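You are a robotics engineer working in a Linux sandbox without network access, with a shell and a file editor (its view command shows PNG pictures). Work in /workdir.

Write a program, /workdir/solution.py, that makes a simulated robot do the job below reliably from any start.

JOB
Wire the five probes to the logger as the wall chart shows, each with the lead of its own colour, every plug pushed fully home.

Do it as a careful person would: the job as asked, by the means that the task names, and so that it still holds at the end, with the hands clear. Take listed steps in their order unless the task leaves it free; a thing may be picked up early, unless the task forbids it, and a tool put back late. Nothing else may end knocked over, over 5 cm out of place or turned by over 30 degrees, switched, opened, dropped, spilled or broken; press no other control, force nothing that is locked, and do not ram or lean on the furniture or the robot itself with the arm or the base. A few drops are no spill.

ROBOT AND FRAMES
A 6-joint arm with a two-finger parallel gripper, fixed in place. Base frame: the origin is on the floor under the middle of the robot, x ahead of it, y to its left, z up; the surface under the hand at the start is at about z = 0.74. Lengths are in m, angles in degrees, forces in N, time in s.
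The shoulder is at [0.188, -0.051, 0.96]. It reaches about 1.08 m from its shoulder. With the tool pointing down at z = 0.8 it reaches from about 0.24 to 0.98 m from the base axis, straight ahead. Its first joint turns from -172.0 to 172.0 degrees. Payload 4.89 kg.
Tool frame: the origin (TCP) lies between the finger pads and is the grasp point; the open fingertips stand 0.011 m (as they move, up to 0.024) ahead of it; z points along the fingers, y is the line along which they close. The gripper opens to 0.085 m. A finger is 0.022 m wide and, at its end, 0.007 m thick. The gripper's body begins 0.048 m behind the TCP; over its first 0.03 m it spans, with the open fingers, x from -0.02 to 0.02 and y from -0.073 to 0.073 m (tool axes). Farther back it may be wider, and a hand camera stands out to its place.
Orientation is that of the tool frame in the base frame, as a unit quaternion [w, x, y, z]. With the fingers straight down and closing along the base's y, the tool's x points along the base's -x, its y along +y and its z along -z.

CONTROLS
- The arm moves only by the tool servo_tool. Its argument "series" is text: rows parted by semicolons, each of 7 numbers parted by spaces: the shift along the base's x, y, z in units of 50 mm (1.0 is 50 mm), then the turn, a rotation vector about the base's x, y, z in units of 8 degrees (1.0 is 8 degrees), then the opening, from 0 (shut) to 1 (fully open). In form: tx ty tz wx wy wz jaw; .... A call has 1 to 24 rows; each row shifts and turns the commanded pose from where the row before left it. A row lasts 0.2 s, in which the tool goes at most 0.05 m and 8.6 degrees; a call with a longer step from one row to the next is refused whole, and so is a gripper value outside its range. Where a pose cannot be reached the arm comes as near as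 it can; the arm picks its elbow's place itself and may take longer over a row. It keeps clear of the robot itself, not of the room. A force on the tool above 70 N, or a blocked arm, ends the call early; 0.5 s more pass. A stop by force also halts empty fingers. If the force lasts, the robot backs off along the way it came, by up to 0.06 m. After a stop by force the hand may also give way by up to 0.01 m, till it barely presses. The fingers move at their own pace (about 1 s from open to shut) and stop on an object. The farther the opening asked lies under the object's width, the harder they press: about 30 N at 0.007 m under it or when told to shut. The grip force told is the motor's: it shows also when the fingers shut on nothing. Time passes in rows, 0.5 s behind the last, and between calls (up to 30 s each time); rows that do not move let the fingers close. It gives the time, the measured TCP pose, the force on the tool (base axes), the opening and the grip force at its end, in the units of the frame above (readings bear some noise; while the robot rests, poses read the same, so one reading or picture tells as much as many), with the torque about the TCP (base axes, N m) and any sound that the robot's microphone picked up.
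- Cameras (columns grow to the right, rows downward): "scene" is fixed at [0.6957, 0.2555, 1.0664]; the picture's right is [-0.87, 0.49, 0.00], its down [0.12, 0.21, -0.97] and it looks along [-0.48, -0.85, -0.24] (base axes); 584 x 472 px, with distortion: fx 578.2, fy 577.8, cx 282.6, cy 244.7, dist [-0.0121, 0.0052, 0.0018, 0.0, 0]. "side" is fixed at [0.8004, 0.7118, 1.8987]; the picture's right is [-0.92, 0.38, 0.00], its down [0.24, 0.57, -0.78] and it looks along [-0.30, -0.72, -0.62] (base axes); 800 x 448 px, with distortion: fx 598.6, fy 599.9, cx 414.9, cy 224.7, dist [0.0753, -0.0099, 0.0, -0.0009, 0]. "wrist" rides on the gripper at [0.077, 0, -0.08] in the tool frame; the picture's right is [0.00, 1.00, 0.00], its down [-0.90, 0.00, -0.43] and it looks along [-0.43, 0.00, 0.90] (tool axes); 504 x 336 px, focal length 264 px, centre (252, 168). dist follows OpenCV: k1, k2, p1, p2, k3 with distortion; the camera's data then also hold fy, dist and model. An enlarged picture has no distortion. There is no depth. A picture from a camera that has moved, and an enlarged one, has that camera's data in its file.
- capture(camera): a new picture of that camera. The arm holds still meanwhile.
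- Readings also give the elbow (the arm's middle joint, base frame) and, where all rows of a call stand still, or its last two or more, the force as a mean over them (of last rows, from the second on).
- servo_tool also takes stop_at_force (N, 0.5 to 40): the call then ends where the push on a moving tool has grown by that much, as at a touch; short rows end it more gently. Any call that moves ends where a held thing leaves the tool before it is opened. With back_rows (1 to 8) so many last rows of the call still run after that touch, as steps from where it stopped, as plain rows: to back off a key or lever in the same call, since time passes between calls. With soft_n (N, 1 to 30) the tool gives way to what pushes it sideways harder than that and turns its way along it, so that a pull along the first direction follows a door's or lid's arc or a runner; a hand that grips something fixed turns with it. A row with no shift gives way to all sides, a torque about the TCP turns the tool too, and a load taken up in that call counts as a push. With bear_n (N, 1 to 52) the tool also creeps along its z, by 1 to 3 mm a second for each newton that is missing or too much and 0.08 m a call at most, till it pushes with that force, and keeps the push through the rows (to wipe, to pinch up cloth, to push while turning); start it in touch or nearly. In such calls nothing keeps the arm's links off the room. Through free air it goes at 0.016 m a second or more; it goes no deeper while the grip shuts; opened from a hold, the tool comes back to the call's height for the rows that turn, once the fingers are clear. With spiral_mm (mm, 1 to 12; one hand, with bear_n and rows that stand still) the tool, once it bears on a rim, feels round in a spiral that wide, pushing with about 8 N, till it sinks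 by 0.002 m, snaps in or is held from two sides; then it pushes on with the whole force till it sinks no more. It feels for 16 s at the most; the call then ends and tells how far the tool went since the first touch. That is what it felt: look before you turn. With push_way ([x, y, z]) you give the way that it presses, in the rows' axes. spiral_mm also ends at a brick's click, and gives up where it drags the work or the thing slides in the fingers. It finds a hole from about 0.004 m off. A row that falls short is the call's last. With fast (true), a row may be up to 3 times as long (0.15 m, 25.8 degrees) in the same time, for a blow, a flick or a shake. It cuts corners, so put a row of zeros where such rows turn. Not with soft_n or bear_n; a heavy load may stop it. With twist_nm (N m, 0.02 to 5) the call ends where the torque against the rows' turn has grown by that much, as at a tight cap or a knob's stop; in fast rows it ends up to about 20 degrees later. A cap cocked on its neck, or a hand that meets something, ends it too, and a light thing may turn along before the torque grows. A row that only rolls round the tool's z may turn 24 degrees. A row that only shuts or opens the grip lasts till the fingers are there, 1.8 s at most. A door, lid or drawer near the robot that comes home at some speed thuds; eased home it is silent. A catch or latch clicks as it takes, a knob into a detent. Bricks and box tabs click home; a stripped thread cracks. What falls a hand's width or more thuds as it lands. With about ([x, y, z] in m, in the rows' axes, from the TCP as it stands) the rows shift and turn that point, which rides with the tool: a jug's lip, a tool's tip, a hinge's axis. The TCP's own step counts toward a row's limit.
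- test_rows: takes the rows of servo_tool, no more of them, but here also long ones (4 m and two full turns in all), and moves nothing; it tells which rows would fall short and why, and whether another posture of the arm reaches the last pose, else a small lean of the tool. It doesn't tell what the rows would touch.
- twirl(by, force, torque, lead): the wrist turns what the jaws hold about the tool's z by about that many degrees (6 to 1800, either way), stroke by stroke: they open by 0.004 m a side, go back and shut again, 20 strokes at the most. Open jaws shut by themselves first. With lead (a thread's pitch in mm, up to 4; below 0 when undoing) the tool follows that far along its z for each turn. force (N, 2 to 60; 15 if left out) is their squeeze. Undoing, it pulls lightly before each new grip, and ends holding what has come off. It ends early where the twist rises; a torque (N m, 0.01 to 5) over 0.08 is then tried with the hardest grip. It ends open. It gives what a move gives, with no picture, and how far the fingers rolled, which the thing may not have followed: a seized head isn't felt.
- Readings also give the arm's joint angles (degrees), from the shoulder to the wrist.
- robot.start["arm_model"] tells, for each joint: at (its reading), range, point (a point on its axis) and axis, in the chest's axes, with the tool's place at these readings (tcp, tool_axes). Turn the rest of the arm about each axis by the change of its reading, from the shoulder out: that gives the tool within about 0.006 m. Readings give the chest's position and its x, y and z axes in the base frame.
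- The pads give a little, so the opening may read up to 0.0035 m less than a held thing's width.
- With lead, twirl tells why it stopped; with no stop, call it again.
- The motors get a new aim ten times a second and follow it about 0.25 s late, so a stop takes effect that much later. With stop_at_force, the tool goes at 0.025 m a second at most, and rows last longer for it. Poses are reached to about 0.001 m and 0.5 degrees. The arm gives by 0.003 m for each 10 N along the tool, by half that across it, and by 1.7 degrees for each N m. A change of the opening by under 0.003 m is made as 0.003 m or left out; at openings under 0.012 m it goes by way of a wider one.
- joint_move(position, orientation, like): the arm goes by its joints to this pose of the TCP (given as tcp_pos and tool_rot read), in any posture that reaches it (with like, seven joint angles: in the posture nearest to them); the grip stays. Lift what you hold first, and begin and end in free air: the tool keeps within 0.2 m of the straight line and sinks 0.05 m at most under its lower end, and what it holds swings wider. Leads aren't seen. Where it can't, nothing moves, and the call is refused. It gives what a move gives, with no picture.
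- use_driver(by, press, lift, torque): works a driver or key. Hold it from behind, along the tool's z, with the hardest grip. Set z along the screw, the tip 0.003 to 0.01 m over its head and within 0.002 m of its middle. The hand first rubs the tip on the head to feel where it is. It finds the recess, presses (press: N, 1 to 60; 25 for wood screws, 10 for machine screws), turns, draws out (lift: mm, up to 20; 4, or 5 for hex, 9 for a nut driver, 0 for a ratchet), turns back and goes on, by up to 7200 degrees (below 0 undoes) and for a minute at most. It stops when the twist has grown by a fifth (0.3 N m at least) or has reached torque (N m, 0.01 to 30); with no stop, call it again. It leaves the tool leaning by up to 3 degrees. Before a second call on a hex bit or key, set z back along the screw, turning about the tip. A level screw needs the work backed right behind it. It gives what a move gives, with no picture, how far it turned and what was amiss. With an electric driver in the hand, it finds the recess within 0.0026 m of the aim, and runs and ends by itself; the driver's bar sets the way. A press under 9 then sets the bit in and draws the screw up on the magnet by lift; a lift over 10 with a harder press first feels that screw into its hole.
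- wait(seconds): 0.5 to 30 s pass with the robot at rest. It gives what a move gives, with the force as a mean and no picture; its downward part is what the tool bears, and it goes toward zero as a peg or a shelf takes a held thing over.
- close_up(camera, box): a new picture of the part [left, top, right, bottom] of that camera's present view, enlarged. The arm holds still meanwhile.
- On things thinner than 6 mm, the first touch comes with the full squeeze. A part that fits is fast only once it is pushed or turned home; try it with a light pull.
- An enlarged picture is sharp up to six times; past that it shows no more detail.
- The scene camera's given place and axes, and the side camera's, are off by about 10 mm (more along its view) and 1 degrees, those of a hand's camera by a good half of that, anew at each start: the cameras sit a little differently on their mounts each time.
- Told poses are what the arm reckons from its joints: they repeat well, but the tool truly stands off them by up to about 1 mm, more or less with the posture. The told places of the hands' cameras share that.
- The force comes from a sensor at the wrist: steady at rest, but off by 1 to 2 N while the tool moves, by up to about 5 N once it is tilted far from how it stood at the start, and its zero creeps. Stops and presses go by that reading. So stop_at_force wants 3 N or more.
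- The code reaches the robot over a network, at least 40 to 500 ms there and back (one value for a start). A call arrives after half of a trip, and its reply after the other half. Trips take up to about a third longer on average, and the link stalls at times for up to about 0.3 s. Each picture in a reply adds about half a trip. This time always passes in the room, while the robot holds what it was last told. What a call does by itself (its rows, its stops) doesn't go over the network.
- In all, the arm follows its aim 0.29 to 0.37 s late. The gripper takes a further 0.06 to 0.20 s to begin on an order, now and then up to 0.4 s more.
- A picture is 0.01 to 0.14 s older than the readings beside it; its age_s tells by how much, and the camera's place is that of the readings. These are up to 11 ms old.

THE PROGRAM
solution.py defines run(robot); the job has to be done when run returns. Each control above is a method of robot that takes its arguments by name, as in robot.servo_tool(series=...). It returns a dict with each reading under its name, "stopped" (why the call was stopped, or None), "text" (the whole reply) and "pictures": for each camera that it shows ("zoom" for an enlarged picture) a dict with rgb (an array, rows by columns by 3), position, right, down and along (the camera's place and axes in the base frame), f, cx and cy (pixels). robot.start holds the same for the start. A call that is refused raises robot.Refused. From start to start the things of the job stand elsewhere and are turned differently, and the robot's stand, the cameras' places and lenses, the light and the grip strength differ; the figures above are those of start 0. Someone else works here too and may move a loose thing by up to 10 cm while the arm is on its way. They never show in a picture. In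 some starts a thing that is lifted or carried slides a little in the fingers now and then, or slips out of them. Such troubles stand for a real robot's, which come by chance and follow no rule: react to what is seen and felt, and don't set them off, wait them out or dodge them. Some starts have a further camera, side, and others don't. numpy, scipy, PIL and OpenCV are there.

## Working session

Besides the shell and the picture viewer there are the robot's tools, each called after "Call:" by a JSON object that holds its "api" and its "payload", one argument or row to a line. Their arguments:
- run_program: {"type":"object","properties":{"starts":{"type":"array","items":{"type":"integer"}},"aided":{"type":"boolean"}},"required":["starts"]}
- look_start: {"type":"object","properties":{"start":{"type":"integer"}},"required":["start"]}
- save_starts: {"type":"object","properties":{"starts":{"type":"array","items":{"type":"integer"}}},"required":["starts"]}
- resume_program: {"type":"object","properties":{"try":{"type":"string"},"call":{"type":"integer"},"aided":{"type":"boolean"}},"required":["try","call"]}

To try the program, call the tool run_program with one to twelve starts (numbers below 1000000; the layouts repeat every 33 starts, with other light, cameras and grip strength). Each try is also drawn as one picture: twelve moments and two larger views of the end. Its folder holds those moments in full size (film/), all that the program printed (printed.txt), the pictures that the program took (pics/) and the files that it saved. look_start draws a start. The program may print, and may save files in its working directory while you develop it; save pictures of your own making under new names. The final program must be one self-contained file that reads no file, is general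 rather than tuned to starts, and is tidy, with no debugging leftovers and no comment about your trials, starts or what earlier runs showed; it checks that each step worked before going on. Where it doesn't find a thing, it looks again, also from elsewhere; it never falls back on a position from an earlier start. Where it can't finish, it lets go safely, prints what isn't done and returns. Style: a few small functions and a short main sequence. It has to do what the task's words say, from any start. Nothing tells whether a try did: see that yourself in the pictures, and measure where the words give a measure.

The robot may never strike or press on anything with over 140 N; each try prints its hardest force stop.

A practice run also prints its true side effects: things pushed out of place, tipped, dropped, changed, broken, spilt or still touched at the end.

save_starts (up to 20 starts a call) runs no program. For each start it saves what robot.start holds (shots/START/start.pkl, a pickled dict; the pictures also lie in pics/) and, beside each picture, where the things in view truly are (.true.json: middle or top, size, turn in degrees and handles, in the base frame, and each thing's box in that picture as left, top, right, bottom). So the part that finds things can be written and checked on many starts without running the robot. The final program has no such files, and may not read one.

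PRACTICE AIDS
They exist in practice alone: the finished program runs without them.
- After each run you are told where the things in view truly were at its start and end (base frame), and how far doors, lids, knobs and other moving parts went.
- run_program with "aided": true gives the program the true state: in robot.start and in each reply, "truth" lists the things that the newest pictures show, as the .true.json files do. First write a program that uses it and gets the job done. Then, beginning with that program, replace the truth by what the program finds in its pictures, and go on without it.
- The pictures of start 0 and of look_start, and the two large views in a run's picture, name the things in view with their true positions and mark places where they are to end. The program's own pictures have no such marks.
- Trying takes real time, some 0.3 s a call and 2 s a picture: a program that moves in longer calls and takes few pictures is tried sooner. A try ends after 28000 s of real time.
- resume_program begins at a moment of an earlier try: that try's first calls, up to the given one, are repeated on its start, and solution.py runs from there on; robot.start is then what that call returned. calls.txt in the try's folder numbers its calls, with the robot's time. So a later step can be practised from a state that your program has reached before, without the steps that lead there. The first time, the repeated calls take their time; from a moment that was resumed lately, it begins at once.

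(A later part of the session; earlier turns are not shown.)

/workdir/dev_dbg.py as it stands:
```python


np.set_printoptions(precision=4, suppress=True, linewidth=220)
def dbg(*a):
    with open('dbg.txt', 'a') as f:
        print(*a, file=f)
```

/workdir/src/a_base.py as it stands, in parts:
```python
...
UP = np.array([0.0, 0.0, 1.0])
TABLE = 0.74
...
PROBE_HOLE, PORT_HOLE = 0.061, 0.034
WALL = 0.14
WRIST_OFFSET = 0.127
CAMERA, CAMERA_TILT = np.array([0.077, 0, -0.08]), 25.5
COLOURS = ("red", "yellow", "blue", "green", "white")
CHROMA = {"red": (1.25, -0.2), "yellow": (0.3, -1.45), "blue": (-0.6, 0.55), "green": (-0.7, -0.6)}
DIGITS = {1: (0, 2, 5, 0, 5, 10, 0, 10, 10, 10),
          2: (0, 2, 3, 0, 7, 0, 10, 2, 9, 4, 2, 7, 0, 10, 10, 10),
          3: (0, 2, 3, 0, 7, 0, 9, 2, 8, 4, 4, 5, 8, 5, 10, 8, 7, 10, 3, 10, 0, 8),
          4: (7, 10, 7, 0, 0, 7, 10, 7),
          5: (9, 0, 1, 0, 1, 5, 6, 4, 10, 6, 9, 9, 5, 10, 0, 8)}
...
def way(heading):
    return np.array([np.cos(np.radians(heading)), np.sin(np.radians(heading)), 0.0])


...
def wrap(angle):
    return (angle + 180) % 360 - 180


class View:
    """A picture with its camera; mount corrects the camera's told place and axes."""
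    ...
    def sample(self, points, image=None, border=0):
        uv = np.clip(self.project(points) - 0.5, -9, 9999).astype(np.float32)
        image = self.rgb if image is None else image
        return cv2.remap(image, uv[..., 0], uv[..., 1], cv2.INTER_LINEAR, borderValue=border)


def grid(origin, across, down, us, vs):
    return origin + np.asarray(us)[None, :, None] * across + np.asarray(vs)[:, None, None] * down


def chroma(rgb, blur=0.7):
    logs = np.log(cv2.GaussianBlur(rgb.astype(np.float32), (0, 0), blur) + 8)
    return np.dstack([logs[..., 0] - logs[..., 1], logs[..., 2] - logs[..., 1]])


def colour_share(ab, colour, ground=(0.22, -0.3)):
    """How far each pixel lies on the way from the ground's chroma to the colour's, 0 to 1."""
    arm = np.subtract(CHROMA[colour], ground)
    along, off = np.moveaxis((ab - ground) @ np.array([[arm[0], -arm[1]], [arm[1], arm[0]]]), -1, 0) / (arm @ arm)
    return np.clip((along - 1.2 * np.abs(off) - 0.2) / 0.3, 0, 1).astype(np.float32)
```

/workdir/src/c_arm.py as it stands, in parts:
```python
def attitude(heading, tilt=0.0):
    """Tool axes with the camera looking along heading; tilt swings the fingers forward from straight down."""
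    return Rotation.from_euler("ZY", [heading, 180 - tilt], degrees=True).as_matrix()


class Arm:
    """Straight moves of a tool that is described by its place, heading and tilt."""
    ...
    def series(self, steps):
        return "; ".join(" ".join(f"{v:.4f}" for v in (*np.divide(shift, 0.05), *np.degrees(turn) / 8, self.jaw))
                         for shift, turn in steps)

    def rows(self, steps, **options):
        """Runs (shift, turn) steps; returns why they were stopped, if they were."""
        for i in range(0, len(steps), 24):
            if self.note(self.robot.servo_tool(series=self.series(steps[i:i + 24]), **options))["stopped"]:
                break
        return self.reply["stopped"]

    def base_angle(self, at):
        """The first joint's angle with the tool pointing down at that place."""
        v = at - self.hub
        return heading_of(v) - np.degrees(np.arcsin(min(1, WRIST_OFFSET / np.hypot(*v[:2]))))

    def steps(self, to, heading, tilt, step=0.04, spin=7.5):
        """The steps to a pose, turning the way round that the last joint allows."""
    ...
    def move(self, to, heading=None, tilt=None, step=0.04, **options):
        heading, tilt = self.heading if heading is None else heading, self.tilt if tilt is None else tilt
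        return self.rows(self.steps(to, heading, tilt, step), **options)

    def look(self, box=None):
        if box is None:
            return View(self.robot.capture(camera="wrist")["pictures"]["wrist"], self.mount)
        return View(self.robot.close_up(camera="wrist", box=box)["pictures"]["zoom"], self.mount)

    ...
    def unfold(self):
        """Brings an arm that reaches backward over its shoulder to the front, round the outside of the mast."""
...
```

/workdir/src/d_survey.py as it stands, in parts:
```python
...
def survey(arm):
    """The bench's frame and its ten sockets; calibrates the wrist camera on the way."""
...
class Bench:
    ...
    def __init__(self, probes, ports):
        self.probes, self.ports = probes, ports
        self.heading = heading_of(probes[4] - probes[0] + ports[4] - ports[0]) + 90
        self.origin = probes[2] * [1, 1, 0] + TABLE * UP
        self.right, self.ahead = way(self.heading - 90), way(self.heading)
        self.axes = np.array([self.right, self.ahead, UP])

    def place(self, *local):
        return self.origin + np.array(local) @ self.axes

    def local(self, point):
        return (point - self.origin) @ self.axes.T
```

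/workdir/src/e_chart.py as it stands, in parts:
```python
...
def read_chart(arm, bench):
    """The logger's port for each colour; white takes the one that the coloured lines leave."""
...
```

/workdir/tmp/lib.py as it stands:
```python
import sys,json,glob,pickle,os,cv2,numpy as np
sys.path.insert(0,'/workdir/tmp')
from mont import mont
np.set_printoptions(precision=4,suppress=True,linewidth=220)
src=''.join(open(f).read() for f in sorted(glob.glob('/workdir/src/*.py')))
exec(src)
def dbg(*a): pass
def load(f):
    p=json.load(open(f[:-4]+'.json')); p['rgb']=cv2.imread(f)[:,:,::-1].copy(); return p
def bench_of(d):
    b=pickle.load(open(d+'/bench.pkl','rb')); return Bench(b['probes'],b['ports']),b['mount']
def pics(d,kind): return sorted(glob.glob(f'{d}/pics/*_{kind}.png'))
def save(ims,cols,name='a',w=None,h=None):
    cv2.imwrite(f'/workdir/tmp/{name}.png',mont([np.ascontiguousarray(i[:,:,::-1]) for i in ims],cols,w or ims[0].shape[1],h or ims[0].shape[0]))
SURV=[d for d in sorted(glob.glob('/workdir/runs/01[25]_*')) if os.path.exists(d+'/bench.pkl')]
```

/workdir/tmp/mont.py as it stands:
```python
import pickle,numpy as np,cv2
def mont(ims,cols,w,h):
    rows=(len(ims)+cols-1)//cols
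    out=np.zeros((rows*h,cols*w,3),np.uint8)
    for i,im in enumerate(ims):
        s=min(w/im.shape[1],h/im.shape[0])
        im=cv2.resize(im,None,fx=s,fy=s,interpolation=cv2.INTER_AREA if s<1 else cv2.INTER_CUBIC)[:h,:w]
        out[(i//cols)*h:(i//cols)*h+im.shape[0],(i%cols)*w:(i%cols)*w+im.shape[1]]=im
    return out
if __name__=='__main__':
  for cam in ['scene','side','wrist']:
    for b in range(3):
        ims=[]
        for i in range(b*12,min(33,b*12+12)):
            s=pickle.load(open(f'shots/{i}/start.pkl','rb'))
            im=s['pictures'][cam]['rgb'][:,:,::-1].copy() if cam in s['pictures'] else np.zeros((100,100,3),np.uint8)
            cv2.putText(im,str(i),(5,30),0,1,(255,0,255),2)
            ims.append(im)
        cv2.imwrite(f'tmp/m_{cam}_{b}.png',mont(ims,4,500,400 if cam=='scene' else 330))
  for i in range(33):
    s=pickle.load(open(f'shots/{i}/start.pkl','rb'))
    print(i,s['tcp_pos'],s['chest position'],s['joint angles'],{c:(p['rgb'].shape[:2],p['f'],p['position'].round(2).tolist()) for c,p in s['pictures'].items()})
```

View /workdir/tmp/a.png

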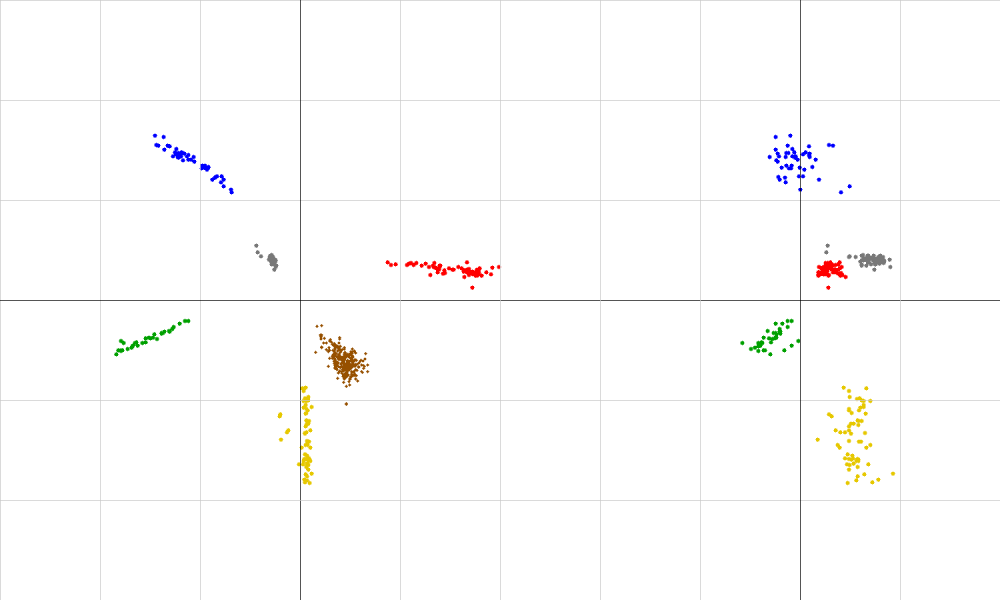

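```bash
cd /workdir && sed -i 's/4: (7, 10, 7, 0, 0, 7, 10, 7)/4: (7, 10, 7, 0, 6, 0, 0, 7, 0, 8, 10, 8)/' src/a_base.py && python3 - <<'E'
s=open('/workdir/src/a_base.py').read()
s=s.replace('''DIGITS =''','''ON_WOOD = {"red": (0.45, 0.15), "yellow": (0.03, -0.43), "blue": (-0.45, 0.68), "green": (-0.55, -0.12), "white": (-0.14, 0.2)}
DIGITS =''')
s=s.replace('''def colour_share(ab, colour, ground=(0.22, -0.3)):
    """How far each pixel lies on the way from the ground's chroma to the colour's, 0 to 1."""
    arm = np.subtract(CHROMA[colour], ground)
    along, off = np.moveaxis((ab - ground) @ np.array([[arm[0], -arm[1]], [arm[1], arm[0]]]), -1, 0) / (arm @ arm)
    return np.clip((along - 1.2 * np.abs(off) - 0.2) / 0.3, 0, 1).astype(np.float32)
''','''def ramp(values, zero, one):
    return np.clip((values - zero) / (one - zero), 0, 1).astype(np.float32)


def toward(ab, tint):
    """How far each chroma lies along tint, less a charge for lying beside it."""
    along, off = np.moveaxis(ab @ np.array([[tint[0], -tint[1]], [tint[1], tint[0]]]), -1, 0) / np.dot(tint, tint)
    return along - 1.2 * np.abs(off)


def colour_share(ab, colour, ground=(0.22, -0.3)):
    return ramp(toward(ab - ground, np.subtract(CHROMA[colour], ground)), 0.2, 0.5)
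''')
open('/workdir/src/a_base.py','w').write(s)
E
cat > src/f_plugs.py <<'E'


Plug = namedtuple("Plug", "colour at heading score clutter")


class Plan:
    """A picture laid flat on the table, as maps of the leads' colours, of black and of all that is not wood."""

    def __init__(self, view, bench, rights, aheads, res):
        self.view, self.bench, self.res, self.corner = view, bench, res, np.array([rights[0], aheads[0]])
        self.ground = grid(bench.place(0, 0, BODY / 2), bench.right, bench.ahead, np.arange(*rights, res), np.arange(*aheads, res))
        flat = view.sample(self.ground)
        seen = view.sample(self.ground, np.ones(view.rgb.shape[:2], np.float32)) > 0.99
        flat[~seen] = np.median(flat[seen], 0) if seen.any() else 0
        coarse = cv2.resize(flat, None, fx=res / 0.003, fy=res / 0.003, interpolation=cv2.INTER_AREA)
        wood = cv2.resize(cv2.medianBlur(coarse, 21), flat.shape[1::-1]).astype(np.float32) + 8
        ab, light = chroma(flat) - chroma(wood - 8), np.log((flat + 8.0) / wood)
        self.black = ramp((flat.max(2) + 8.0) / wood.max(2), 0.65, 0.4)
        self.colours = {c: ramp(toward(ab, tint), 0.35, 0.75) for c, tint in ON_WOOD.items()}
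        self.colours["blue"] *= 1 - self.black
        self.colours["white"] = ramp(np.linalg.norm(ab - ON_WOOD["white"], axis=2), 0.22, 0.12) * ramp(light[..., 2], 0.15, 0.45)
        self.clutter = np.max([self.black, *self.colours.values()], 0)

    def mean(self, image, poses, *boxes):
        """Means of image over boxes (back, front, left, right) in the frames of poses (right, ahead, angle)."""
        spots = np.concatenate([np.mgrid[a:b:round((b - a) / 0.0015) * 1j + 1j, c:d:round((d - c) / 0.0015) * 1j + 1j].reshape(2, -1)
                                for a, b, c, d in boxes], 1)
        at = (poses[:, :1] + 1j * poses[:, 1:2] + np.exp(1j * poses[:, 2:]) * (spots[0] + 1j * spots[1]) - complex(*self.corner)) / self.res
        return cv2.remap(image, at.real.astype(np.float32), at.imag.astype(np.float32), cv2.INTER_LINEAR).mean(1)

    def likeness(self, colour, poses):
        """How much there is of a coloured body with bare flanks and a black boot behind it."""
        share = self.colours[colour]
        body = self.mean(share, poses, (-0.0135, 0.0135, -0.006, 0.006))
        flanks = self.mean(share, poses, (-0.014, 0.014, 0.0075, 0.0105), (-0.014, 0.014, -0.0105, -0.0075),
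                           (0.015, 0.021, -0.006, 0.006), (-0.021, -0.015, -0.006, 0.006))
        boot = self.mean(self.black, poses, (-0.022, -0.016, -0.002, 0.002))
        bare = 1 - self.mean(self.black, poses, (-0.024, -0.017, 0.007, 0.01), (-0.024, -0.017, -0.01, -0.007))
        return (body - 0.8 * flanks) * (0.4 + 0.6 * boot * (0.5 + 0.5 * bare))

    def fit(self, colour, spot):
        """The plug that best explains the maps around spot."""
        offsets = np.mgrid[-0.009:0.009:7j, -0.009:0.009:7j, 0:2 * np.pi:37j].reshape(3, -1).T
        pose = np.append(spot, 0)
        for scale in (1, 0.4, 0.15, 0.06):
            scores = self.likeness(colour, pose + offsets)
            pose = (pose + offsets)[np.argsort(-scores)[:3 if scale < 1 else 1]].mean(0)
            offsets = np.mgrid[-0.003:0.003:7j, -0.003:0.003:7j, -0.2:0.2:9j].reshape(3, -1).T * scale
        others = np.max([self.colours[c] for c in COLOURS if c != colour], 0)
        over = self.mean(others, pose[None], (-0.014, 0.01, -0.006, 0.006))[0]
        beside = self.mean(self.clutter, pose[None], (-0.014, 0.01, 0.01, 0.019), (-0.014, 0.01, -0.019, -0.01))[0]
        return Plug(colour, self.bench.place(*pose[:2], BODY / 2), wrap(np.degrees(pose[2]) + self.bench.heading - 90),
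                    scores.max(), 3 * over + beside)

    def plugs(self, colour):
        solid = cv2.GaussianBlur(self.colours[colour], (0, 0), 0.004 / self.res)
        wide = cv2.GaussianBlur(self.colours[colour], (0, 0), 0.012 / self.res)
        blobs = solid - wide
        peaks = np.argwhere((blobs == ndimage.maximum_filter(blobs, round(0.015 / self.res))) & (blobs > 0.27))
        return distinct([p for p in (self.fit(colour, self.corner + peak[::-1] * self.res) for peak in peaks) if p.score > 0.3])


def distinct(plugs):
    """The best of each group of finds that are the same plug, best first."""
    kept = []
    for plug in sorted(plugs, key=lambda p: -p.score):
        if all(np.linalg.norm(plug.at - other.at) > 0.014 for other in kept):
            kept.append(plug)
    return kept
E
sed -i 's/^WALL = 0.14/WALL = 0.14\nBODY, LENGTH, PIN = 0.013, 0.028, 0.014/' src/a_base.py
cat > tmp/t11.py <<'E'
from lib import *
import time
t0=time.time(); ims=[]
for d in SURV+sorted(glob.glob('/workdir/runs/017*')):
    b,m=bench_of(d); s=int(d.split('start')[1])
    tr={(x['name'][:-5],tuple(x['centre'])) for c in ('scene','side','wrist') for x in json.load(open(f'../shots/{s}/pics/000_{c}.true.json'))['things'] if 'plug' in x['name']}
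    found={c:[] for c in COLOURS}
    for f,t in zip(pics(d,'wrist')[-3:],(-.17,.13,.43)):
        P=Plan(View(load(f),m),b,(t-.22,t+.22),(-.34,.1),.001)
        for c in COLOURS: found[c]+=P.plugs(c)
        if s in (4,): ims+= [P.view.sample(P.ground)[::-1],(np.dstack([P.colours['white'],P.black,P.clutter])*255).astype(np.uint8)[::-1]]
    good=[];bad=[];err=[]
    for c in COLOURS:
        for p in distinct(found[c]):
            e=min(np.linalg.norm(p.at+.002*way(p.heading)-x) for n,x in tr if n==c)
            (good if e<.005 else bad).append(round(float(p.score),2) if e<.005 else (c,round(float(p.score),2),b.local(p.at)[:2].round(2).tolist()))
            if e<.005: err.append(e)
    print(s,len(good),min(good),'maxerr %.1f'%(max(err)*1e3),bad)
print(time.time()-t0); save(ims,6)
E
cd tmp && python3 t11.py
```

```text
18 10 0.65 maxerr 3.0 [('red', 0.53, [-0.0, 0.09]), ('yellow', 0.55, [-0.08, 0.04]), ('yellow', 0.42, [-0.02, 0.03]), ('yellow', 0.42, [-0.04, 0.04]), ('yellow', 0.35, [0.0, 0.04]), ('blue', 0.3, [-0.01, 0.06]), ('green', 0.55, [-0.1, 0.08]), ('white', 0.65, [0.64, -0.23]), ('white', 0.6, [0.62, 0.01]), ('white', 0.38, [0.1, 0.03]), ('white', 0.35, [0.29, 0.04])]
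2 10 0.71 maxerr 2.5 [('red', 0.54, [-0.0, 0.09]), ('yellow', 0.45, [-0.01, 0.03]), ('yellow', 0.39, [-0.04, 0.03]), ('yellow', 0.38, [0.13, 0.02]), ('yellow', 0.36, [-0.06, 0.03]), ('yellow', 0.31, [0.1, 0.0]), ('yellow', 0.3, [0.06, -0.06]), ('green', 0.62, [-0.1, 0.08]), ('green', 0.35, [-0.09, 0.01]), ('green', 0.34, [-0.04, 0.09]), ('white', 0.66, [0.64, -0.23]), ('white', 0.61, [0.61, 0.02]), ('white', 0.41, [0.09, 0.03]), ('white', 0.36, [0.18, 0.02]), ('white', 0.33, [0.25, 0.04]), ('white', 0.32, [0.29, 0.04])]
21 10 0.67 maxerr 3.0 [('red', 0.4, [-0.0, 0.09]), ('yellow', 0.48, [-0.03, 0.03]), ('yellow', 0.45, [-0.07, 0.03]), ('yellow', 0.35, [0.15, -0.01]), ('green', 0.54, [-0.11, 0.09]), ('green', 0.54, [-0.05, 0.09]), ('green', 0.36, [-0.09, 0.02]), ('white', 0.64, [0.64, -0.23]), ('white', 0.37, [0.23, 0.03]), ('white', 0.35, [-0.06, 0.04]), ('white', 0.33, [0.27, 0.04]), ('white', 0.32, [-0.08, 0.08])]
0 10 0.83 maxerr 3.2 [('red', 0.45, [-0.0, 0.09]), ('yellow', 0.5, [-0.04, 0.03]), ('yellow', 0.48, [-0.08, 0.04]), ('yellow', 0.39, [-0.07, 0.03]), ('yellow', 0.33, [0.3, -0.11]), ('yellow', 0.3, [-0.03, 0.07]), ('green', 0.5, [-0.1, 0.09]), ('green', 0.4, [-0.05, 0.09]), ('white', 0.66, [0.64, -0.23]), ('white', 0.43, [-0.05, 0.04]), ('white', 0.41, [0.1, 0.03]), ('white', 0.35, [-0.08, 0.08]), ('white', 0.33, [0.29, 0.01])]
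1 10 0.75 maxerr 2.9 [('red', 0.57, [-0.0, 0.09]), ('red', 0.34, [-0.0, 0.06]), ('yellow', 0.43, [-0.04, 0.03]), ('yellow', 0.33, [-0.02, 0.03]), ('green', 0.46, [-0.1, 0.08]), ('green', 0.42, [-0.04, 0.09]), ('green', 0.37, [-0.08, 0.01]), ('white', 0.67, [0.64, -0.22]), ('white', 0.39, [0.1, 0.03]), ('white', 0.35, [0.61, 0.01]), ('white', 0.35, [-0.34, 0.06]), ('white', 0.31, [0.4, 0.01])]
10 10 0.64 maxerr 1.4 [('red', 0.54, [-0.0, 0.09]), ('yellow', 0.43, [-0.04, 0.03]), ('green', 0.58, [-0.1, 0.08]), ('white', 0.66, [0.64, -0.23]), ('white', 0.54, [0.62, -0.01]), ('white', 0.42, [0.29, 0.01]), ('white', 0.35, [0.1, 0.03])]
14 10 0.76 maxerr 2.6 [('red', 0.44, [-0.0, 0.09]), ('red', 0.3, [0.05, 0.09]), ('yellow', 0.51, [-0.04, 0.03]), ('yellow', 0.3, [-0.03, 0.06]), ('green', 0.54, [-0.1, 0.09]), ('green', 0.54, [-0.05, 0.09]), ('green', 0.3, [-0.09, 0.01]), ('white', 0.63, [0.64, -0.23]), ('white', 0.38, [-0.34, 0.0]), ('white', 0.36, [0.32, 0.01]), ('white', 0.33, [0.27, 0.01]), ('white', 0.32, [0.1, 0.03]), ('white', 0.3, [0.4, 0.01])]
3 10 0.85 maxerr 2.1 [('red', 0.5, [-0.0, 0.09]), ('red', 0.36, [0.06, 0.04]), ('red', 0.33, [0.05, 0.07]), ('yellow', 0.52, [-0.08, 0.04]), ('yellow', 0.44, [-0.04, 0.03]), ('yellow', 0.41, [-0.02, 0.04]), ('yellow', 0.36, [-0.07, 0.03]), ('yellow', 0.33, [0.15, -0.17]), ('green', 0.61, [-0.1, 0.08]), ('green', 0.51, [-0.08, 0.01]), ('green', 0.4, [-0.05, 0.09]), ('white', 0.64, [0.64, -0.23]), ('white', 0.48, [0.61, 0.02]), ('white', 0.46, [0.39, 0.04]), ('white', 0.4, [0.28, 0.04]), ('white', 0.32, [0.34, 0.04])]
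4 10 0.72 maxerr 3.1 [('red', 0.49, [-0.0, 0.09]), ('red', 0.3, [0.05, 0.09]), ('yellow', 0.46, [-0.04, 0.04]), ('yellow', 0.43, [-0.03, 0.09]), ('yellow', 0.34, [-0.08, 0.03]), ('green', 0.48, [-0.1, 0.09]), ('green', 0.46, [-0.05, 0.09]), ('green', 0.36, [-0.09, 0.01]), ('white', 0.65, [0.64, -0.23]), ('white', 0.4, [-0.34, 0.03]), ('white', 0.31, [0.63, 0.09]), ('white', 0.31, [0.4, 0.01])]
5 10 0.83 maxerr 1.4 [('yellow', 0.47, [-0.06, 0.03]), ('yellow', 0.42, [-0.03, 0.03]), ('yellow', 0.41, [-0.08, 0.04]), ('yellow', 0.37, [-0.01, 0.03]), ('green', 0.44, [-0.1, 0.09]), ('green', 0.37, [-0.04, 0.09]), ('white', 0.65, [0.64, -0.23]), ('white', 0.48, [0.62, -0.0]), ('white', 0.41, [-0.04, 0.03]), ('white', 0.41, [0.1, 0.03]), ('white', 0.38, [0.31, 0.01]), ('white', 0.35, [0.4, 0.01])]
6 10 0.71 maxerr 1.7 [('red', 0.52, [-0.0, 0.09]), ('yellow', 0.39, [-0.03, 0.03]), ('yellow', 0.37, [-0.01, 0.03]), ('green', 0.55, [-0.1, 0.08]), ('green', 0.31, [-0.04, 0.09]), ('white', 0.65, [0.64, -0.22]), ('white', 0.39, [0.1, 0.03]), ('white', 0.34, [0.29, 0.01]), ('white', 0.31, [0.62, -0.0])]
7 10 0.76 maxerr 2.0 [('red', 0.55, [-0.0, 0.09]), ('red', 0.31, [-0.0, 0.06]), ('yellow', 0.42, [-0.02, 0.04]), ('green', 0.59, [-0.1, 0.08]), ('green', 0.4, [-0.09, 0.01]), ('green', 0.33, [-0.05, 0.09]), ('white', 0.65, [0.64, -0.22]), ('white', 0.35, [0.62, 0.01]), ('white', 0.32, [0.1, 0.03])]
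8 10 0.63 maxerr 1.7 [('red', 0.57, [-0.0, 0.09]), ('yellow', 0.47, [-0.04, 0.03]), ('yellow', 0.32, [-0.03, 0.08]), ('green', 0.54, [-0.1, 0.08]), ('green', 0.5, [-0.05, 0.09]), ('white', 0.64, [0.64, -0.23]), ('white', 0.43, [-0.34, -0.01]), ('white', 0.34, [0.26, 0.01])]
9 10 0.8 maxerr 3.9 [('red', 0.47, [-0.0, 0.09]), ('red', 0.39, [0.03, 0.07]), ('red', 0.32, [0.05, 0.04]), ('red', 0.31, [0.05, 0.09]), ('yellow', 0.4, [-0.04, 0.03]), ('yellow', 0.31, [0.19, -0.19]), ('green', 0.48, [-0.1, 0.09]), ('green', 0.39, [-0.09, 0.02]), ('white', 0.65, [0.64, -0.23]), ('white', 0.44, [-0.34, 0.01]), ('white', 0.42, [0.1, 0.03]), ('white', 0.41, [-0.34, 0.09]), ('white', 0.41, [0.4, 0.01]), ('white', 0.37, [0.62, 0.09]), ('white', 0.31, [-0.07, 0.03]), ('white', 0.31, [0.27, 0.01])]
18 10 0.64 maxerr 2.3 [('red', 0.49, [-0.0, 0.09]), ('yellow', 0.41, [-0.03, 0.04]), ('blue', 0.31, [-0.01, 0.04]), ('green', 0.65, [-0.08, 0.02]), ('green', 0.6, [-0.1, 0.09]), ('green', 0.33, [-0.04, 0.09]), ('white', 0.64, [0.64, -0.23]), ('white', 0.6, [0.62, -0.03]), ('white', 0.33, [0.1, 0.04])]
30 10 0.72 maxerr 3.2 [('red', 0.57, [-0.0, 0.09]), ('red', 0.32, [-0.01, 0.06]), ('yellow', 0.5, [-0.04, 0.04]), ('yellow', 0.32, [-0.03, 0.07]), ('green', 0.63, [-0.09, 0.02]), ('green', 0.56, [-0.1, 0.09]), ('green', 0.44, [-0.05, 0.09]), ('white', 0.65, [0.64, -0.23]), ('white', 0.56, [0.63, 0.08]), ('white', 0.48, [0.04, 0.08])]
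26.774311065673828
```

```bash
cd /workdir && python3 - <<'E'
s=open('src/f_plugs.py').read()
s=s.replace('''        coarse = cv2.resize(flat, None, fx=res / 0.003, fy=res / 0.003, interpolation=cv2.INTER_AREA)
        wood = cv2.resize(cv2.medianBlur(coarse, 21), flat.shape[1::-1]).astype(np.float32) + 8
        ab, light = chroma(flat) - chroma(wood - 8), np.log((flat + 8.0) / wood)
        self.black = ramp((flat.max(2) + 8.0) / wood.max(2), 0.65, 0.4)
''','''        wood = bare_wood(flat, res)
        ab, light = chroma(flat) - chroma(wood), np.log((flat + 8.0) / (wood + 8.0))
        self.black = ramp((flat.max(2) + 8.0) / (wood.max(2) + 8.0), 0.65, 0.4)
''')
s=s.replace('''class Plan:''','''def bare_wood(flat, res):
    """The table as it would look with nothing on it."""
    coarse = cv2.medianBlur(cv2.resize(flat, None, fx=res / 0.003, fy=res / 0.003, interpolation=cv2.INTER_AREA), 21)
    ab = chroma(coarse)
    warmth = ab[..., 0] - ab[..., 1]
    usual = np.median(ab[warmth >= np.percentile(warmth, 30)], 0)
    other = (np.linalg.norm(ab - usual, axis=2) > 0.17) | (coarse.max(2) < 0.35 * np.median(coarse.max(2)))
    nearest = ndimage.distance_transform_edt(ndimage.binary_dilation(other, iterations=2), return_distances=False, return_indices=True)
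    return cv2.resize(coarse[tuple(nearest)], flat.shape[1::-1])


class Plan:''')
s=s.replace('''        return distinct([p for p in (self.fit(colour, self.corner + peak[::-1] * self.res) for peak in peaks) if p.score > 0.3])''',
'''        spots = [self.corner + peak[::-1] * self.res for peak in peaks if not self.bench.hides(self.ground[tuple(peak)], self.view.eye)]
        return distinct([plug for plug in (self.fit(colour, spot) for spot in spots) if plug.score > 0.36])''')
open('src/f_plugs.py','w').write(s)
s=open('src/d_survey.py').read()
s=s.replace('''        self.axes = np.array([self.right, self.ahead, UP])
''','''        self.axes = np.array([self.right, self.ahead, UP])
        self.filled = []
''')
s+='''
    def gap(self, points):
        """The least distance from the points to the devices, the wall and the plugs that are in."""
        logger = self.local(self.ports[2])[0]
        boxes = [((-0.125, 0, 0), (0.125, 0.08, 0.09)), ((logger - 0.118, 0, 0), (logger + 0.118, 0.08, 0.067)), ((-9, WALL, 0), (9, 9, 9))]
        boxes += [(self.local(s.at) - (0.007, 0.04, 0.007), self.local(s.at) + (0.007, 0, 0.007)) for s in self.filled]
        local = self.local(points)
        return min(np.linalg.norm(local - np.clip(local, low, high), axis=-1).min() for low, high in boxes)

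    def hides(self, point, eye):
        """Whether a device or a plug that is in stands between the eye and a point."""
        return self.gap(np.linspace(point, eye, 150)) < 0.001
'''
open('src/d_survey.py','w').write(s)
s=open('src/c_arm.py').read()
s=s.replace('''    def look(self''','''    def reaches(self, to, heading, tilt):
        return "would fall short" not in self.robot.test_rows(series=self.series(self.steps(to, heading, tilt, 0.15, 25)))

    def settle(self, to, heading, tilt):
        """Moves to a pose and takes out what the move leaves over."""
        for _ in range(3):
            if self.move(to, heading, tilt, step=0.01, stop_at_force=8) or np.linalg.norm(to - self.at) < 0.0003:
                break
        return self.reply["stopped"]

    def grip(self, opening):
        self.jaw = opening / 0.085
        self.rows([(np.zeros(3), np.zeros(3))])

    def look(self''')
open('src/c_arm.py','w').write(s)
s=open('src/a_base.py').read()
s=s.replace('WRIST_OFFSET =','TRAVEL = 0.13\nFINGERTIP, OPENING = 0.0235, 0.024\nWRIST_OFFSET =')
open('src/a_base.py','w').write(s)
E
cat > src/g_work.py <<'E'


Socket = namedtuple("Socket", "colour name at")
Hold = namedtuple("Hold", "tip tilt")


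def rise(arm, height=TRAVEL):
    if arm.at[2] < TABLE + height - 0.005:
        arm.move(np.append(arm.at[:2], TABLE + height))


def scan(arm, bench, colours):
    """The loose plugs of these colours."""
    rise(arm)
    stops = [-0.17, 0.13, 0.43]
    found = {colour: [] for colour in colours}
    for across in stops if bench.local(arm.at)[0] < stops[1] else stops[::-1]:
        arm.jaw = 1.0
        arm.move(bench.place(across, -0.125, 0.3), bench.heading, -12)
        plan = Plan(arm.look(), bench, (across - 0.22, across + 0.22), (-0.34, 0.12), 0.001)
        for colour in found:
            found[colour] += plan.plugs(colour)
    return [plug for colour in found for plug in distinct(found[colour])[:colours.count(colour)]]


def hand_heading(arm, plug):
    """The plug's heading, or the nearest one that the last joint can turn to."""
    roll = wrap(arm.base_angle(plug.at) - plug.heading)
    return plug.heading + roll - np.clip(roll, -172, 172)


def grasp_place(plug, heading, tilt):
    tips = plug.at + (tilt / 7000 - 0.002) * way(heading) + (0.008 * np.sin(np.radians(tilt)) - 0.002) * UP
    return tips - attitude(heading, tilt)[:, 2] * FINGERTIP


def room_needed(bench, plug, heading):
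    """How far a plug must come out from the devices before the hand fits round it."""
    outline = np.array([(0, 0.011, 0.019), (0.018, 0.011, 0.022), (0.035, 0.011, 0.026), (0.043, 0.02, 0.04), (0.05, 0.02, 0.045),
                        (0.06, 0.02, 0.05), (0.07, 0.02, 0.055), (0.08, 0.02, 0.061), (0.09, 0.02, 0.066)])
    hand = np.array([(x * wide, y * span, FINGERTIP - up) for up, wide, span in outline for x in (-1, 0, 1) for y in np.linspace(-1, 1, 9)])
    hand = grasp_place(plug, heading, 0) + hand @ attitude(heading).T
    return next((out for out in np.arange(0, 0.12, 0.005) if bench.gap(hand - out * bench.ahead) > 0.004), 0.12)


def look_closer(arm, bench, plug, heading, tilt):
    """Looks for the plug from just above it."""
    rise(arm)
    arm.jaw = OPENING / 0.085
    arm.move(grasp_place(plug, heading, tilt)[:2].tolist() + [TABLE + TRAVEL], heading, tilt)
    right, ahead, _ = bench.local(plug.at)
    plan = Plan(arm.look(), bench, (right - 0.09, right + 0.09), (ahead - 0.09, ahead + 0.09), 0.0005)
    near = [p for p in plan.plugs(plug.colour) if np.linalg.norm(p.at - plug.at) < 0.02]
    dbg(' closer', near[:1], 'from', plug.at, plug.heading)
    return near[0] if near else None


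def draw_out(arm, bench, plug, distance):
    """Presses the shut fingers on a plug and slides it away from the devices."""
    tilt = 8
    top = plug.at + BODY / 2 * UP + 0.004 * -bench.ahead - attitude(bench.heading, tilt)[:, 2] * FINGERTIP
    arm.jaw = 0.0
    arm.move(np.append(top[:2], TABLE + TRAVEL), bench.heading, tilt)
    arm.move(top + 0.012 * UP)
    s = arm.move(top - 0.006 * UP, step=0.002, stop_at_force=5)
    dbg(' draw', distance, s, arm.at - top, arm.force)
    s = arm.move(arm.at - distance * bench.ahead - 0.001 * UP, step=0.005, stop_at_force=20)
    dbg(' drawn', s, arm.at - top, arm.force)
    rise(arm)


def pick(arm, bench, plug):
    """Takes a plug off the table; returns how it is held, or None."""
    heading = hand_heading(arm, plug)
    room = room_needed(bench, plug, heading)
    if room:
        plug = look_closer(arm, bench, plug, bench.heading, 0)
        if plug:
            draw_out(arm, bench, plug, room + 0.012)
        return None
    tilt = next((t for t in (0, 10, 20, 30) if arm.reaches(grasp_place(plug, heading, t), heading, t)), None)
    dbg(' tilt', tilt)
    plug = tilt is not None and look_closer(arm, bench, plug, heading, tilt)
    if not plug:
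        return None
    heading = hand_heading(arm, plug)
    place = grasp_place(plug, heading, tilt)
    arm.move(place + 0.02 * UP, heading, tilt)
    s = arm.settle(place, heading, tilt)
    dbg(' down', s, arm.at - place, arm.force)
    if arm.at[2] - place[2] < 0.004:
        arm.grip(0)
        dbg(' width', arm.width, arm.force)
        if abs(arm.width - BODY) < 0.0012:
            ahead = (plug.at - arm.at) @ way(arm.heading) + LENGTH / 2 + PIN
            return Hold(arm.axes.T @ (ahead * way(arm.heading) + (plug.at - arm.at)[2] * UP) * [1, 0, 1], arm.tilt)
        arm.grip(OPENING)
    rise(arm)
    return None


def carry(arm, bench, hold, socket):
    """Brings the held plug before its socket; False if it snags or slips out."""
    axes = attitude(bench.heading, hold.tilt)
    before = socket.at - 0.012 * bench.ahead - axes @ hold.tip
    above = np.append((before - 0.03 * bench.ahead)[:2], TABLE + 0.11)
    lifted = arm.at + 0.04 * UP
    arm.look([189, 168, 315, 294])
    for to, heading in ((lifted, arm.heading), (np.append((0.85 * lifted + 0.15 * above)[:2], above[2]), arm.heading), (above, bench.heading), (before, bench.heading)):
        s = arm.move(to, heading, hold.tilt, step=0.02, stop_at_force=8)
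        dbg(' carry', arm.reply['time_s'], s, arm.at - to, arm.force, arm.width)
        if s or abs(arm.width - BODY) > 0.0015:
            return False
    return True


def insert(arm, bench, hold, socket):
    """Pushes the held plug home, feeling round for the hole if it misses."""
    axes = attitude(bench.heading, hold.tilt)
    arm.look([189, 168, 315, 294])
    for up, right in ((0, 0), (1.6, 0), (-1.6, 0), (0, 1.5), (0, -1.5), (3.2, 0), (-3.2, 0), (4.8, 0), (-4.8, 0)):
        mouth = socket.at + (up * UP + right * bench.right) / 1000 - axes @ hold.tip
        arm.settle(mouth - 0.005 * bench.ahead, bench.heading, hold.tilt)
        e = bench.axes @ (arm.at - mouth)
        s = arm.move(arm.at + 0.013 * bench.ahead, step=0.002, stop_at_force=10)
        depth = (arm.at - mouth) @ bench.ahead
        dbg(' try', up, right, e, round(depth, 4), bench.axes @ arm.force, s and s[:30])
        if depth > 0.004:
            s = arm.move(arm.at + 0.016 * bench.ahead, step=0.002, stop_at_force=20)
            dbg(' push', bench.axes @ (arm.at - mouth), bench.axes @ arm.force, arm.reply.get('heard'), s and s[:30])
            arm.look([189, 168, 315, 294])
            return True
    arm.move(mouth - 0.02 * bench.ahead)
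    return False


def put_down(arm, bench, hold):
    arm.move(arm.at - 0.06 * bench.ahead, stop_at_force=10)
    arm.move(np.append(arm.at[:2], TABLE + 0.02), step=0.005, stop_at_force=5)
    arm.grip(OPENING)


def run(robot):
    arm = Arm(robot)
    arm.unfold()
    bench = survey(arm)
    import pickle; pickle.dump(dict(probes=bench.probes, ports=bench.ports, mount=arm.mount), open('bench.pkl', 'wb'))
    ports = read_chart(arm, bench)
    dbg(ports)
    empty = [Socket(c, f"the {c} probe", at) for c, at in zip(COLOURS, bench.probes)]
    empty += [Socket(c, f"port {n}", bench.ports[n - 1]) for c, n in ports.items()]
    tried = {c: 0 for c in COLOURS}
    for _ in range(18):
        if not empty:
            break
        plugs = scan(arm, bench, [s.colour for s in empty])
        dbg('SCAN', arm.reply['time_s'], [(p.colour, *bench.local(p.at)[:2].round(3).tolist(), round(wrap(p.heading - bench.heading)), round(float(p.score), 2), round(float(p.clutter), 2)) for p in plugs])
        if not plugs:
            continue
        begun = [s.colour for s in bench.filled]
        plug = min(plugs, key=lambda p: np.linalg.norm(bench.local(p.at)[:2] - (0.15, 0)) + 0.5 * p.clutter - 0.3 * (p.colour in begun) + 0.1 * tried[p.colour] + (p.score < 0.55))
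        dbg('PICK', plug.colour, bench.local(plug.at))
        hold = pick(arm, bench, plug)
        if not hold:
            tried[plug.colour] += 1
            continue
        twin = next((p for p in plugs if p.colour == plug.colour and p is not plug), plug)
        socket = min((s for s in empty if s.colour == plug.colour), key=lambda s: np.linalg.norm(s.at - twin.at))
        dbg(' to', socket.name, hold)
        if carry(arm, bench, hold, socket) and insert(arm, bench, hold, socket):
            arm.grip(OPENING)
            empty = [s for s in empty if s is not socket]
            bench.filled.append(socket)
        else:
            tried[plug.colour] += 1
            put_down(arm, bench, hold)
    scan(arm, bench, [])
    print([s.name for s in empty])
E
cat > build.sh <<'E'
cd /workdir && cat src/*.py dev_dbg.py > solution.py && python3 -c "import solution"
E
sh build.sh; cd tmp; python3 t11.py
```

```text
18 10 0.65 maxerr 3.0 [('white', 0.52, [0.64, -0.22]), ('white', 0.46, [0.62, 0.01])]
2 10 0.67 maxerr 2.5 [('yellow', 0.38, [0.13, 0.02]), ('white', 0.52, [0.64, -0.22]), ('white', 0.49, [0.62, 0.02])]
21 10 0.67 maxerr 3.0 [('white', 0.52, [0.64, 0.04]), ('white', 0.51, [0.64, -0.23]), ('white', 0.47, [0.62, 0.03])]
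0 10 0.83 maxerr 3.2 [('white', 0.53, [0.62, 0.01]), ('white', 0.53, [0.64, -0.22]), ('white', 0.44, [0.64, 0.03]), ('white', 0.39, [-0.38, 0.03])]
1 10 0.75 maxerr 2.9 [('white', 0.52, [0.64, -0.22]), ('white', 0.43, [0.62, 0.01])]
10 10 0.65 maxerr 1.4 [('white', 0.52, [0.64, -0.22]), ('white', 0.45, [0.62, -0.01])]
14 10 0.76 maxerr 2.7 [('white', 0.53, [0.64, 0.04]), ('white', 0.52, [0.64, -0.22]), ('white', 0.48, [0.62, 0.02])]
3 10 0.85 maxerr 2.1 [('white', 0.61, [0.64, 0.04]), ('white', 0.52, [0.64, -0.22]), ('white', 0.43, [0.62, 0.02])]
4 10 0.72 maxerr 3.1 [('white', 0.52, [0.64, -0.23]), ('white', 0.51, [0.62, 0.04]), ('white', 0.5, [0.64, 0.05]), ('white', 0.38, [-0.34, 0.02])]
5 10 0.83 maxerr 1.4 [('white', 0.5, [0.64, -0.22]), ('white', 0.47, [-0.35, 0.03]), ('white', 0.45, [-0.38, 0.04]), ('white', 0.45, [0.62, 0.0])]
6 10 0.71 maxerr 1.7 [('white', 0.52, [0.64, -0.22]), ('white', 0.39, [0.62, -0.01])]
7 10 0.76 maxerr 2.0 [('white', 0.52, [0.64, -0.22]), ('white', 0.42, [0.62, 0.01])]
8 10 0.63 maxerr 1.7 [('white', 0.51, [0.64, -0.22]), ('white', 0.44, [-0.34, -0.01]), ('white', 0.43, [-0.38, 0.01]), ('white', 0.43, [0.62, 0.05])]
9 10 0.8 maxerr 3.9 [('white', 0.51, [0.64, -0.22]), ('white', 0.46, [-0.34, 0.09]), ('white', 0.45, [0.61, 0.07]), ('white', 0.43, [0.62, 0.03])]
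18 10 0.64 maxerr 2.3 [('white', 0.51, [0.64, -0.22]), ('white', 0.48, [0.62, -0.03])]
30 10 0.72 maxerr 3.2 [('white', 0.52, [0.64, -0.22]), ('white', 0.43, [0.62, -0.01]), ('white', 0.42, [0.64, 0.02])]
19.577564239501953
```

Call:
{"api": "run_program", "payload": {
  "starts": [13,7,0,21],
  "aided": true
}}

```text
start 13: the program ran to its end; ended at 519 s after 312 calls; force stops 0; side effects: none; picture: runs/018_start13/film.png
truly, at the start (base frame, m): red lead middle [0.174, -0.614, 0.746]; red plug middle [0.055, -0.731, 0.747], turned 41.0 degrees; red plug middle [0.064, -0.669, 0.747], turned 35.0 degrees; yellow lead middle [0.167, -0.61, 0.744]; yellow plug middle [0.202, -0.445, 0.746], turned 49.0 degrees; yellow plug middle [0.227, -0.506, 0.747], turned -106.0 degrees; blue lead middle [0.53, -0.407, 0.743]; blue plug middle [0.383, -0.325, 0.746], turned 141.0 degrees; blue plug middle [0.443, -0.331, 0.746], turned 110.0 degrees; green lead middle [0.108, -0.674, 0.744]; green plug middle [-0.06, -0.671, 0.746], turned -142.0 degrees; green plug middle [-0.006, -0.637, 0.746], turned -81.0 degrees; white lead middle [0.284, -0.536, 0.743]; white plug middle [0.353, -0.389, 0.746], turned 174.0 degrees; white plug middle [0.367, -0.439, 0.746], turned 47.0 degrees
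truly, at the end (base frame, m): red lead middle [0.295, -0.586, 0.772]; red plug middle [0.239, -0.719, 0.773], turned -94.0 degrees; red plug middle [0.475, -0.481, 0.801], turned -128.0 degrees; yellow lead middle [0.283, -0.617, 0.773]; yellow plug middle [0.175, -0.783, 0.774], turned 42.0 degrees; yellow plug middle [0.448, -0.518, 0.801], turned -105.0 degrees; blue lead middle [0.311, -0.551, 0.781]; blue plug middle [0.411, -0.546, 0.8], turned -47.0 degrees; blue plug middle [0.276, -0.69, 0.774], turned 146.0 degrees; green lead middle [0.243, -0.647, 0.777]; green plug middle [0.383, -0.583, 0.801], turned -135.0 degrees; green plug middle [0.144, -0.818, 0.774], turned -98.0 degrees; white lead middle [0.259, -0.629, 0.762]; white plug middle [0.211, -0.755, 0.774], turned -10.0 degrees; white plug middle [0.351, -0.615, 0.801], turned -31.0 degrees
[]

start 7: the program ran to its end; ended at 600 s after 356 calls; force stops 1, the hardest at 102 N; side effects: none; picture: runs/018_start7/film.png
truly, at the start (base frame, m): red lead middle [0.425, -0.426, 0.743]; red plug middle [0.495, -0.578, 0.746], turned -80.0 degrees; red plug middle [0.443, -0.548, 0.746], turned -69.0 degrees; yellow lead middle [0.311, -0.432, 0.743]; yellow plug middle [0.32, -0.265, 0.746], turned 61.0 degrees; yellow plug middle [0.352, -0.316, 0.746], turned 100.0 degrees; blue lead middle [0.545, 0.013, 0.743]; blue plug middle [0.383, -0.024, 0.746], turned -173.0 degrees; blue plug middle [0.423, 0.021, 0.746], turned 160.0 degrees; green lead middle [0.553, -0.651, 0.743]; green plug middle [0.403, -0.713, 0.746], turned -145.0 degrees; green plug middle [0.427, -0.657, 0.746], turned -175.0 degrees; white lead middle [0.543, -0.23, 0.743]; white plug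 middle [0.531, -0.064, 0.746], turned 105.0 degrees; white plug middle [0.569, -0.11, 0.746], turned 70.0 degrees
truly, at the end (base frame, m): red lead middle [0.497, -0.217, 0.764]; red plug middle [0.562, -0.06, 0.749], turned -49.0 degrees; red plug middle [0.582, -0.389, 0.774], turned 82.0 degrees; yellow lead middle [0.37, -0.177, 0.741]; yellow plug middle [0.25, -0.227, 0.588], turned 12.0 degrees; yellow plug middle [0.575, -0.098, 0.799], turned 99.0 degrees; blue lead middle [0.451, -0.243, 0.765]; blue plug middle [0.583, -0.145, 0.801], turned -42.0 degrees; blue plug middle [0.583, -0.343, 0.774], turned -3.0 degrees; green lead middle [0.561, -0.384, 0.783]; green plug middle [0.583, -0.191, 0.801], turned -44.0 degrees; green plug middle [0.583, -0.527, 0.774], turned -88.0 degrees; white lead middle [0.543, -0.23, 0.743]; white plug middle [0.53, -0.064, 0.746], turned 84.0 degrees; white plug middle [0.569, -0.11, 0.746], turned 71.0 degrees; clipboard middle [0.52, -0.87, 0.749], turned -86.0 degrees
['the white probe', 'port 4', 'port 3']

start 0: the program ran to its end; ended at 577 s after 378 calls; force stops 1, the hardest at 79 N; side effects: none; picture: runs/018_start0/film.png
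truly, at the start (base frame, m): red lead middle [0.206, -0.447, 0.744]; red plug middle [0.167, -0.609, 0.746], turned 84.0 degrees; red plug middle [0.145, -0.553, 0.747], turned 70.0 degrees; yellow lead middle [0.154, -0.464, 0.751]; yellow plug middle [0.205, -0.329, 0.746], turned -56.0 degrees; yellow plug middle [0.231, -0.384, 0.746], turned -39.0 degrees; blue lead middle [0.545, -0.254, 0.743]; blue plug middle [0.378, -0.243, 0.746], turned 171.0 degrees; blue plug middle [0.429, -0.211, 0.746], turned 143.0 degrees; green lead middle [0.065, -0.732, 0.743]; green plug middle [-0.032, -0.601, 0.746], turned 139.0 degrees; green plug middle [0.027, -0.611, 0.746], turned 109.0 degrees; white lead middle [0.286, -0.439, 0.744]; white plug middle [0.422, -0.348, 0.746], turned 87.0 degrees; white plug middle [0.407, -0.4, 0.746], turned 99.0 degrees; clipboard middle [-0.141, -0.877, 0.749], turned -131.0 degrees
truly, at the end (base frame, m): red lead middle [0.199, -0.463, 0.748]; red plug middle [0.173, -0.612, 0.747], turned 68.0 degrees; red plug middle [0.238, -0.576, 0.773], turned -18.0 degrees; yellow lead middle [0.269, -0.461, 0.765]; yellow plug middle [0.177, -0.646, 0.774], turned 46.0 degrees; yellow plug middle [0.447, -0.375, 0.801], turned 40.0 degrees; blue lead middle [0.252, -0.386, 0.761]; blue plug middle [0.416, -0.409, 0.801], turned -123.0 degrees; blue plug middle [0.276, -0.549, 0.774], turned 87.0 degrees; green lead middle [0.097, -0.702, 0.749]; green plug middle [-0.032, -0.601, 0.746], turned -158.0 degrees; green plug middle [0.146, -0.679, 0.774], turned 172.0 degrees; white lead middle [0.287, -0.438, 0.744]; white plug middle [0.423, -0.347, 0.746], turned 59.0 degrees; white plug middle [0.407, -0.4, 0.746], turned 104.0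 degrees
['the red probe', 'the green probe', 'the white probe', 'port 3']

start 21: the program ran to its end; ended at 630 s after 350 calls; force stops 0; side effects: none; picture: runs/018_start21/film.png
truly, at the start (base frame, m): red lead middle [0.169, -0.51, 0.743]; red plug middle [0.111, -0.666, 0.746], turned -126.0 degrees; red plug middle [0.095, -0.608, 0.746], turned -112.0 degrees; yellow lead middle [0.279, -0.565, 0.79]; yellow plug middle [0.315, -0.425, 0.747], turned -119.0 degrees; yellow plug middle [0.329, -0.483, 0.746], turned 128.0 degrees; blue lead middle [0.471, -0.241, 0.743]; blue plug middle [0.337, -0.14, 0.746], turned 131.0 degrees; blue plug middle [0.395, -0.157, 0.746], turned 94.0 degrees; green lead middle [-0.016, -0.773, 0.743]; green plug middle [-0.13, -0.651, 0.746], turned 128.0 degrees; green plug middle [-0.077, -0.679, 0.746], turned 69.0 degrees; white lead middle [0.309, -0.407, 0.743]; white plug middle [0.354, -0.301, 0.746], turned 110.0 degrees; white plug middle [0.375, -0.357, 0.746], turned -93.0 degrees
truly, at the end (base frame, m): red lead middle [0.181, -0.502, 0.748]; red plug middle [0.12, -0.668, 0.747], turned -117.0 degrees; red plug middle [0.243, -0.581, 0.774], turned -110.0 degrees; yellow lead middle [0.309, -0.582, 0.779]; yellow plug middle [0.314, -0.445, 0.749], turned 167.0 degrees; yellow plug middle [0.315, -0.485, 0.749], turned 163.0 degrees; blue lead middle [0.276, -0.406, 0.764]; blue plug middle [0.274, -0.547, 0.775], turned -46.0 degrees; blue plug middle [0.416, -0.409, 0.801], turned -167.0 degrees; green lead middle [0.076, -0.674, 0.755]; green plug middle [-0.116, -0.646, 0.746], turned -95.0 degrees; green plug middle [0.146, -0.679, 0.774], turned 81.0 degrees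; white lead middle [0.284, -0.501, 0.774]; white plug middle [0.211, -0.614, 0.774], turned 19.0 degrees; white plug middle [0.35, -0.473, 0.801], turned 9.0 degrees
['the red probe', 'the yellow probe', 'the green probe', 'port 4']
```

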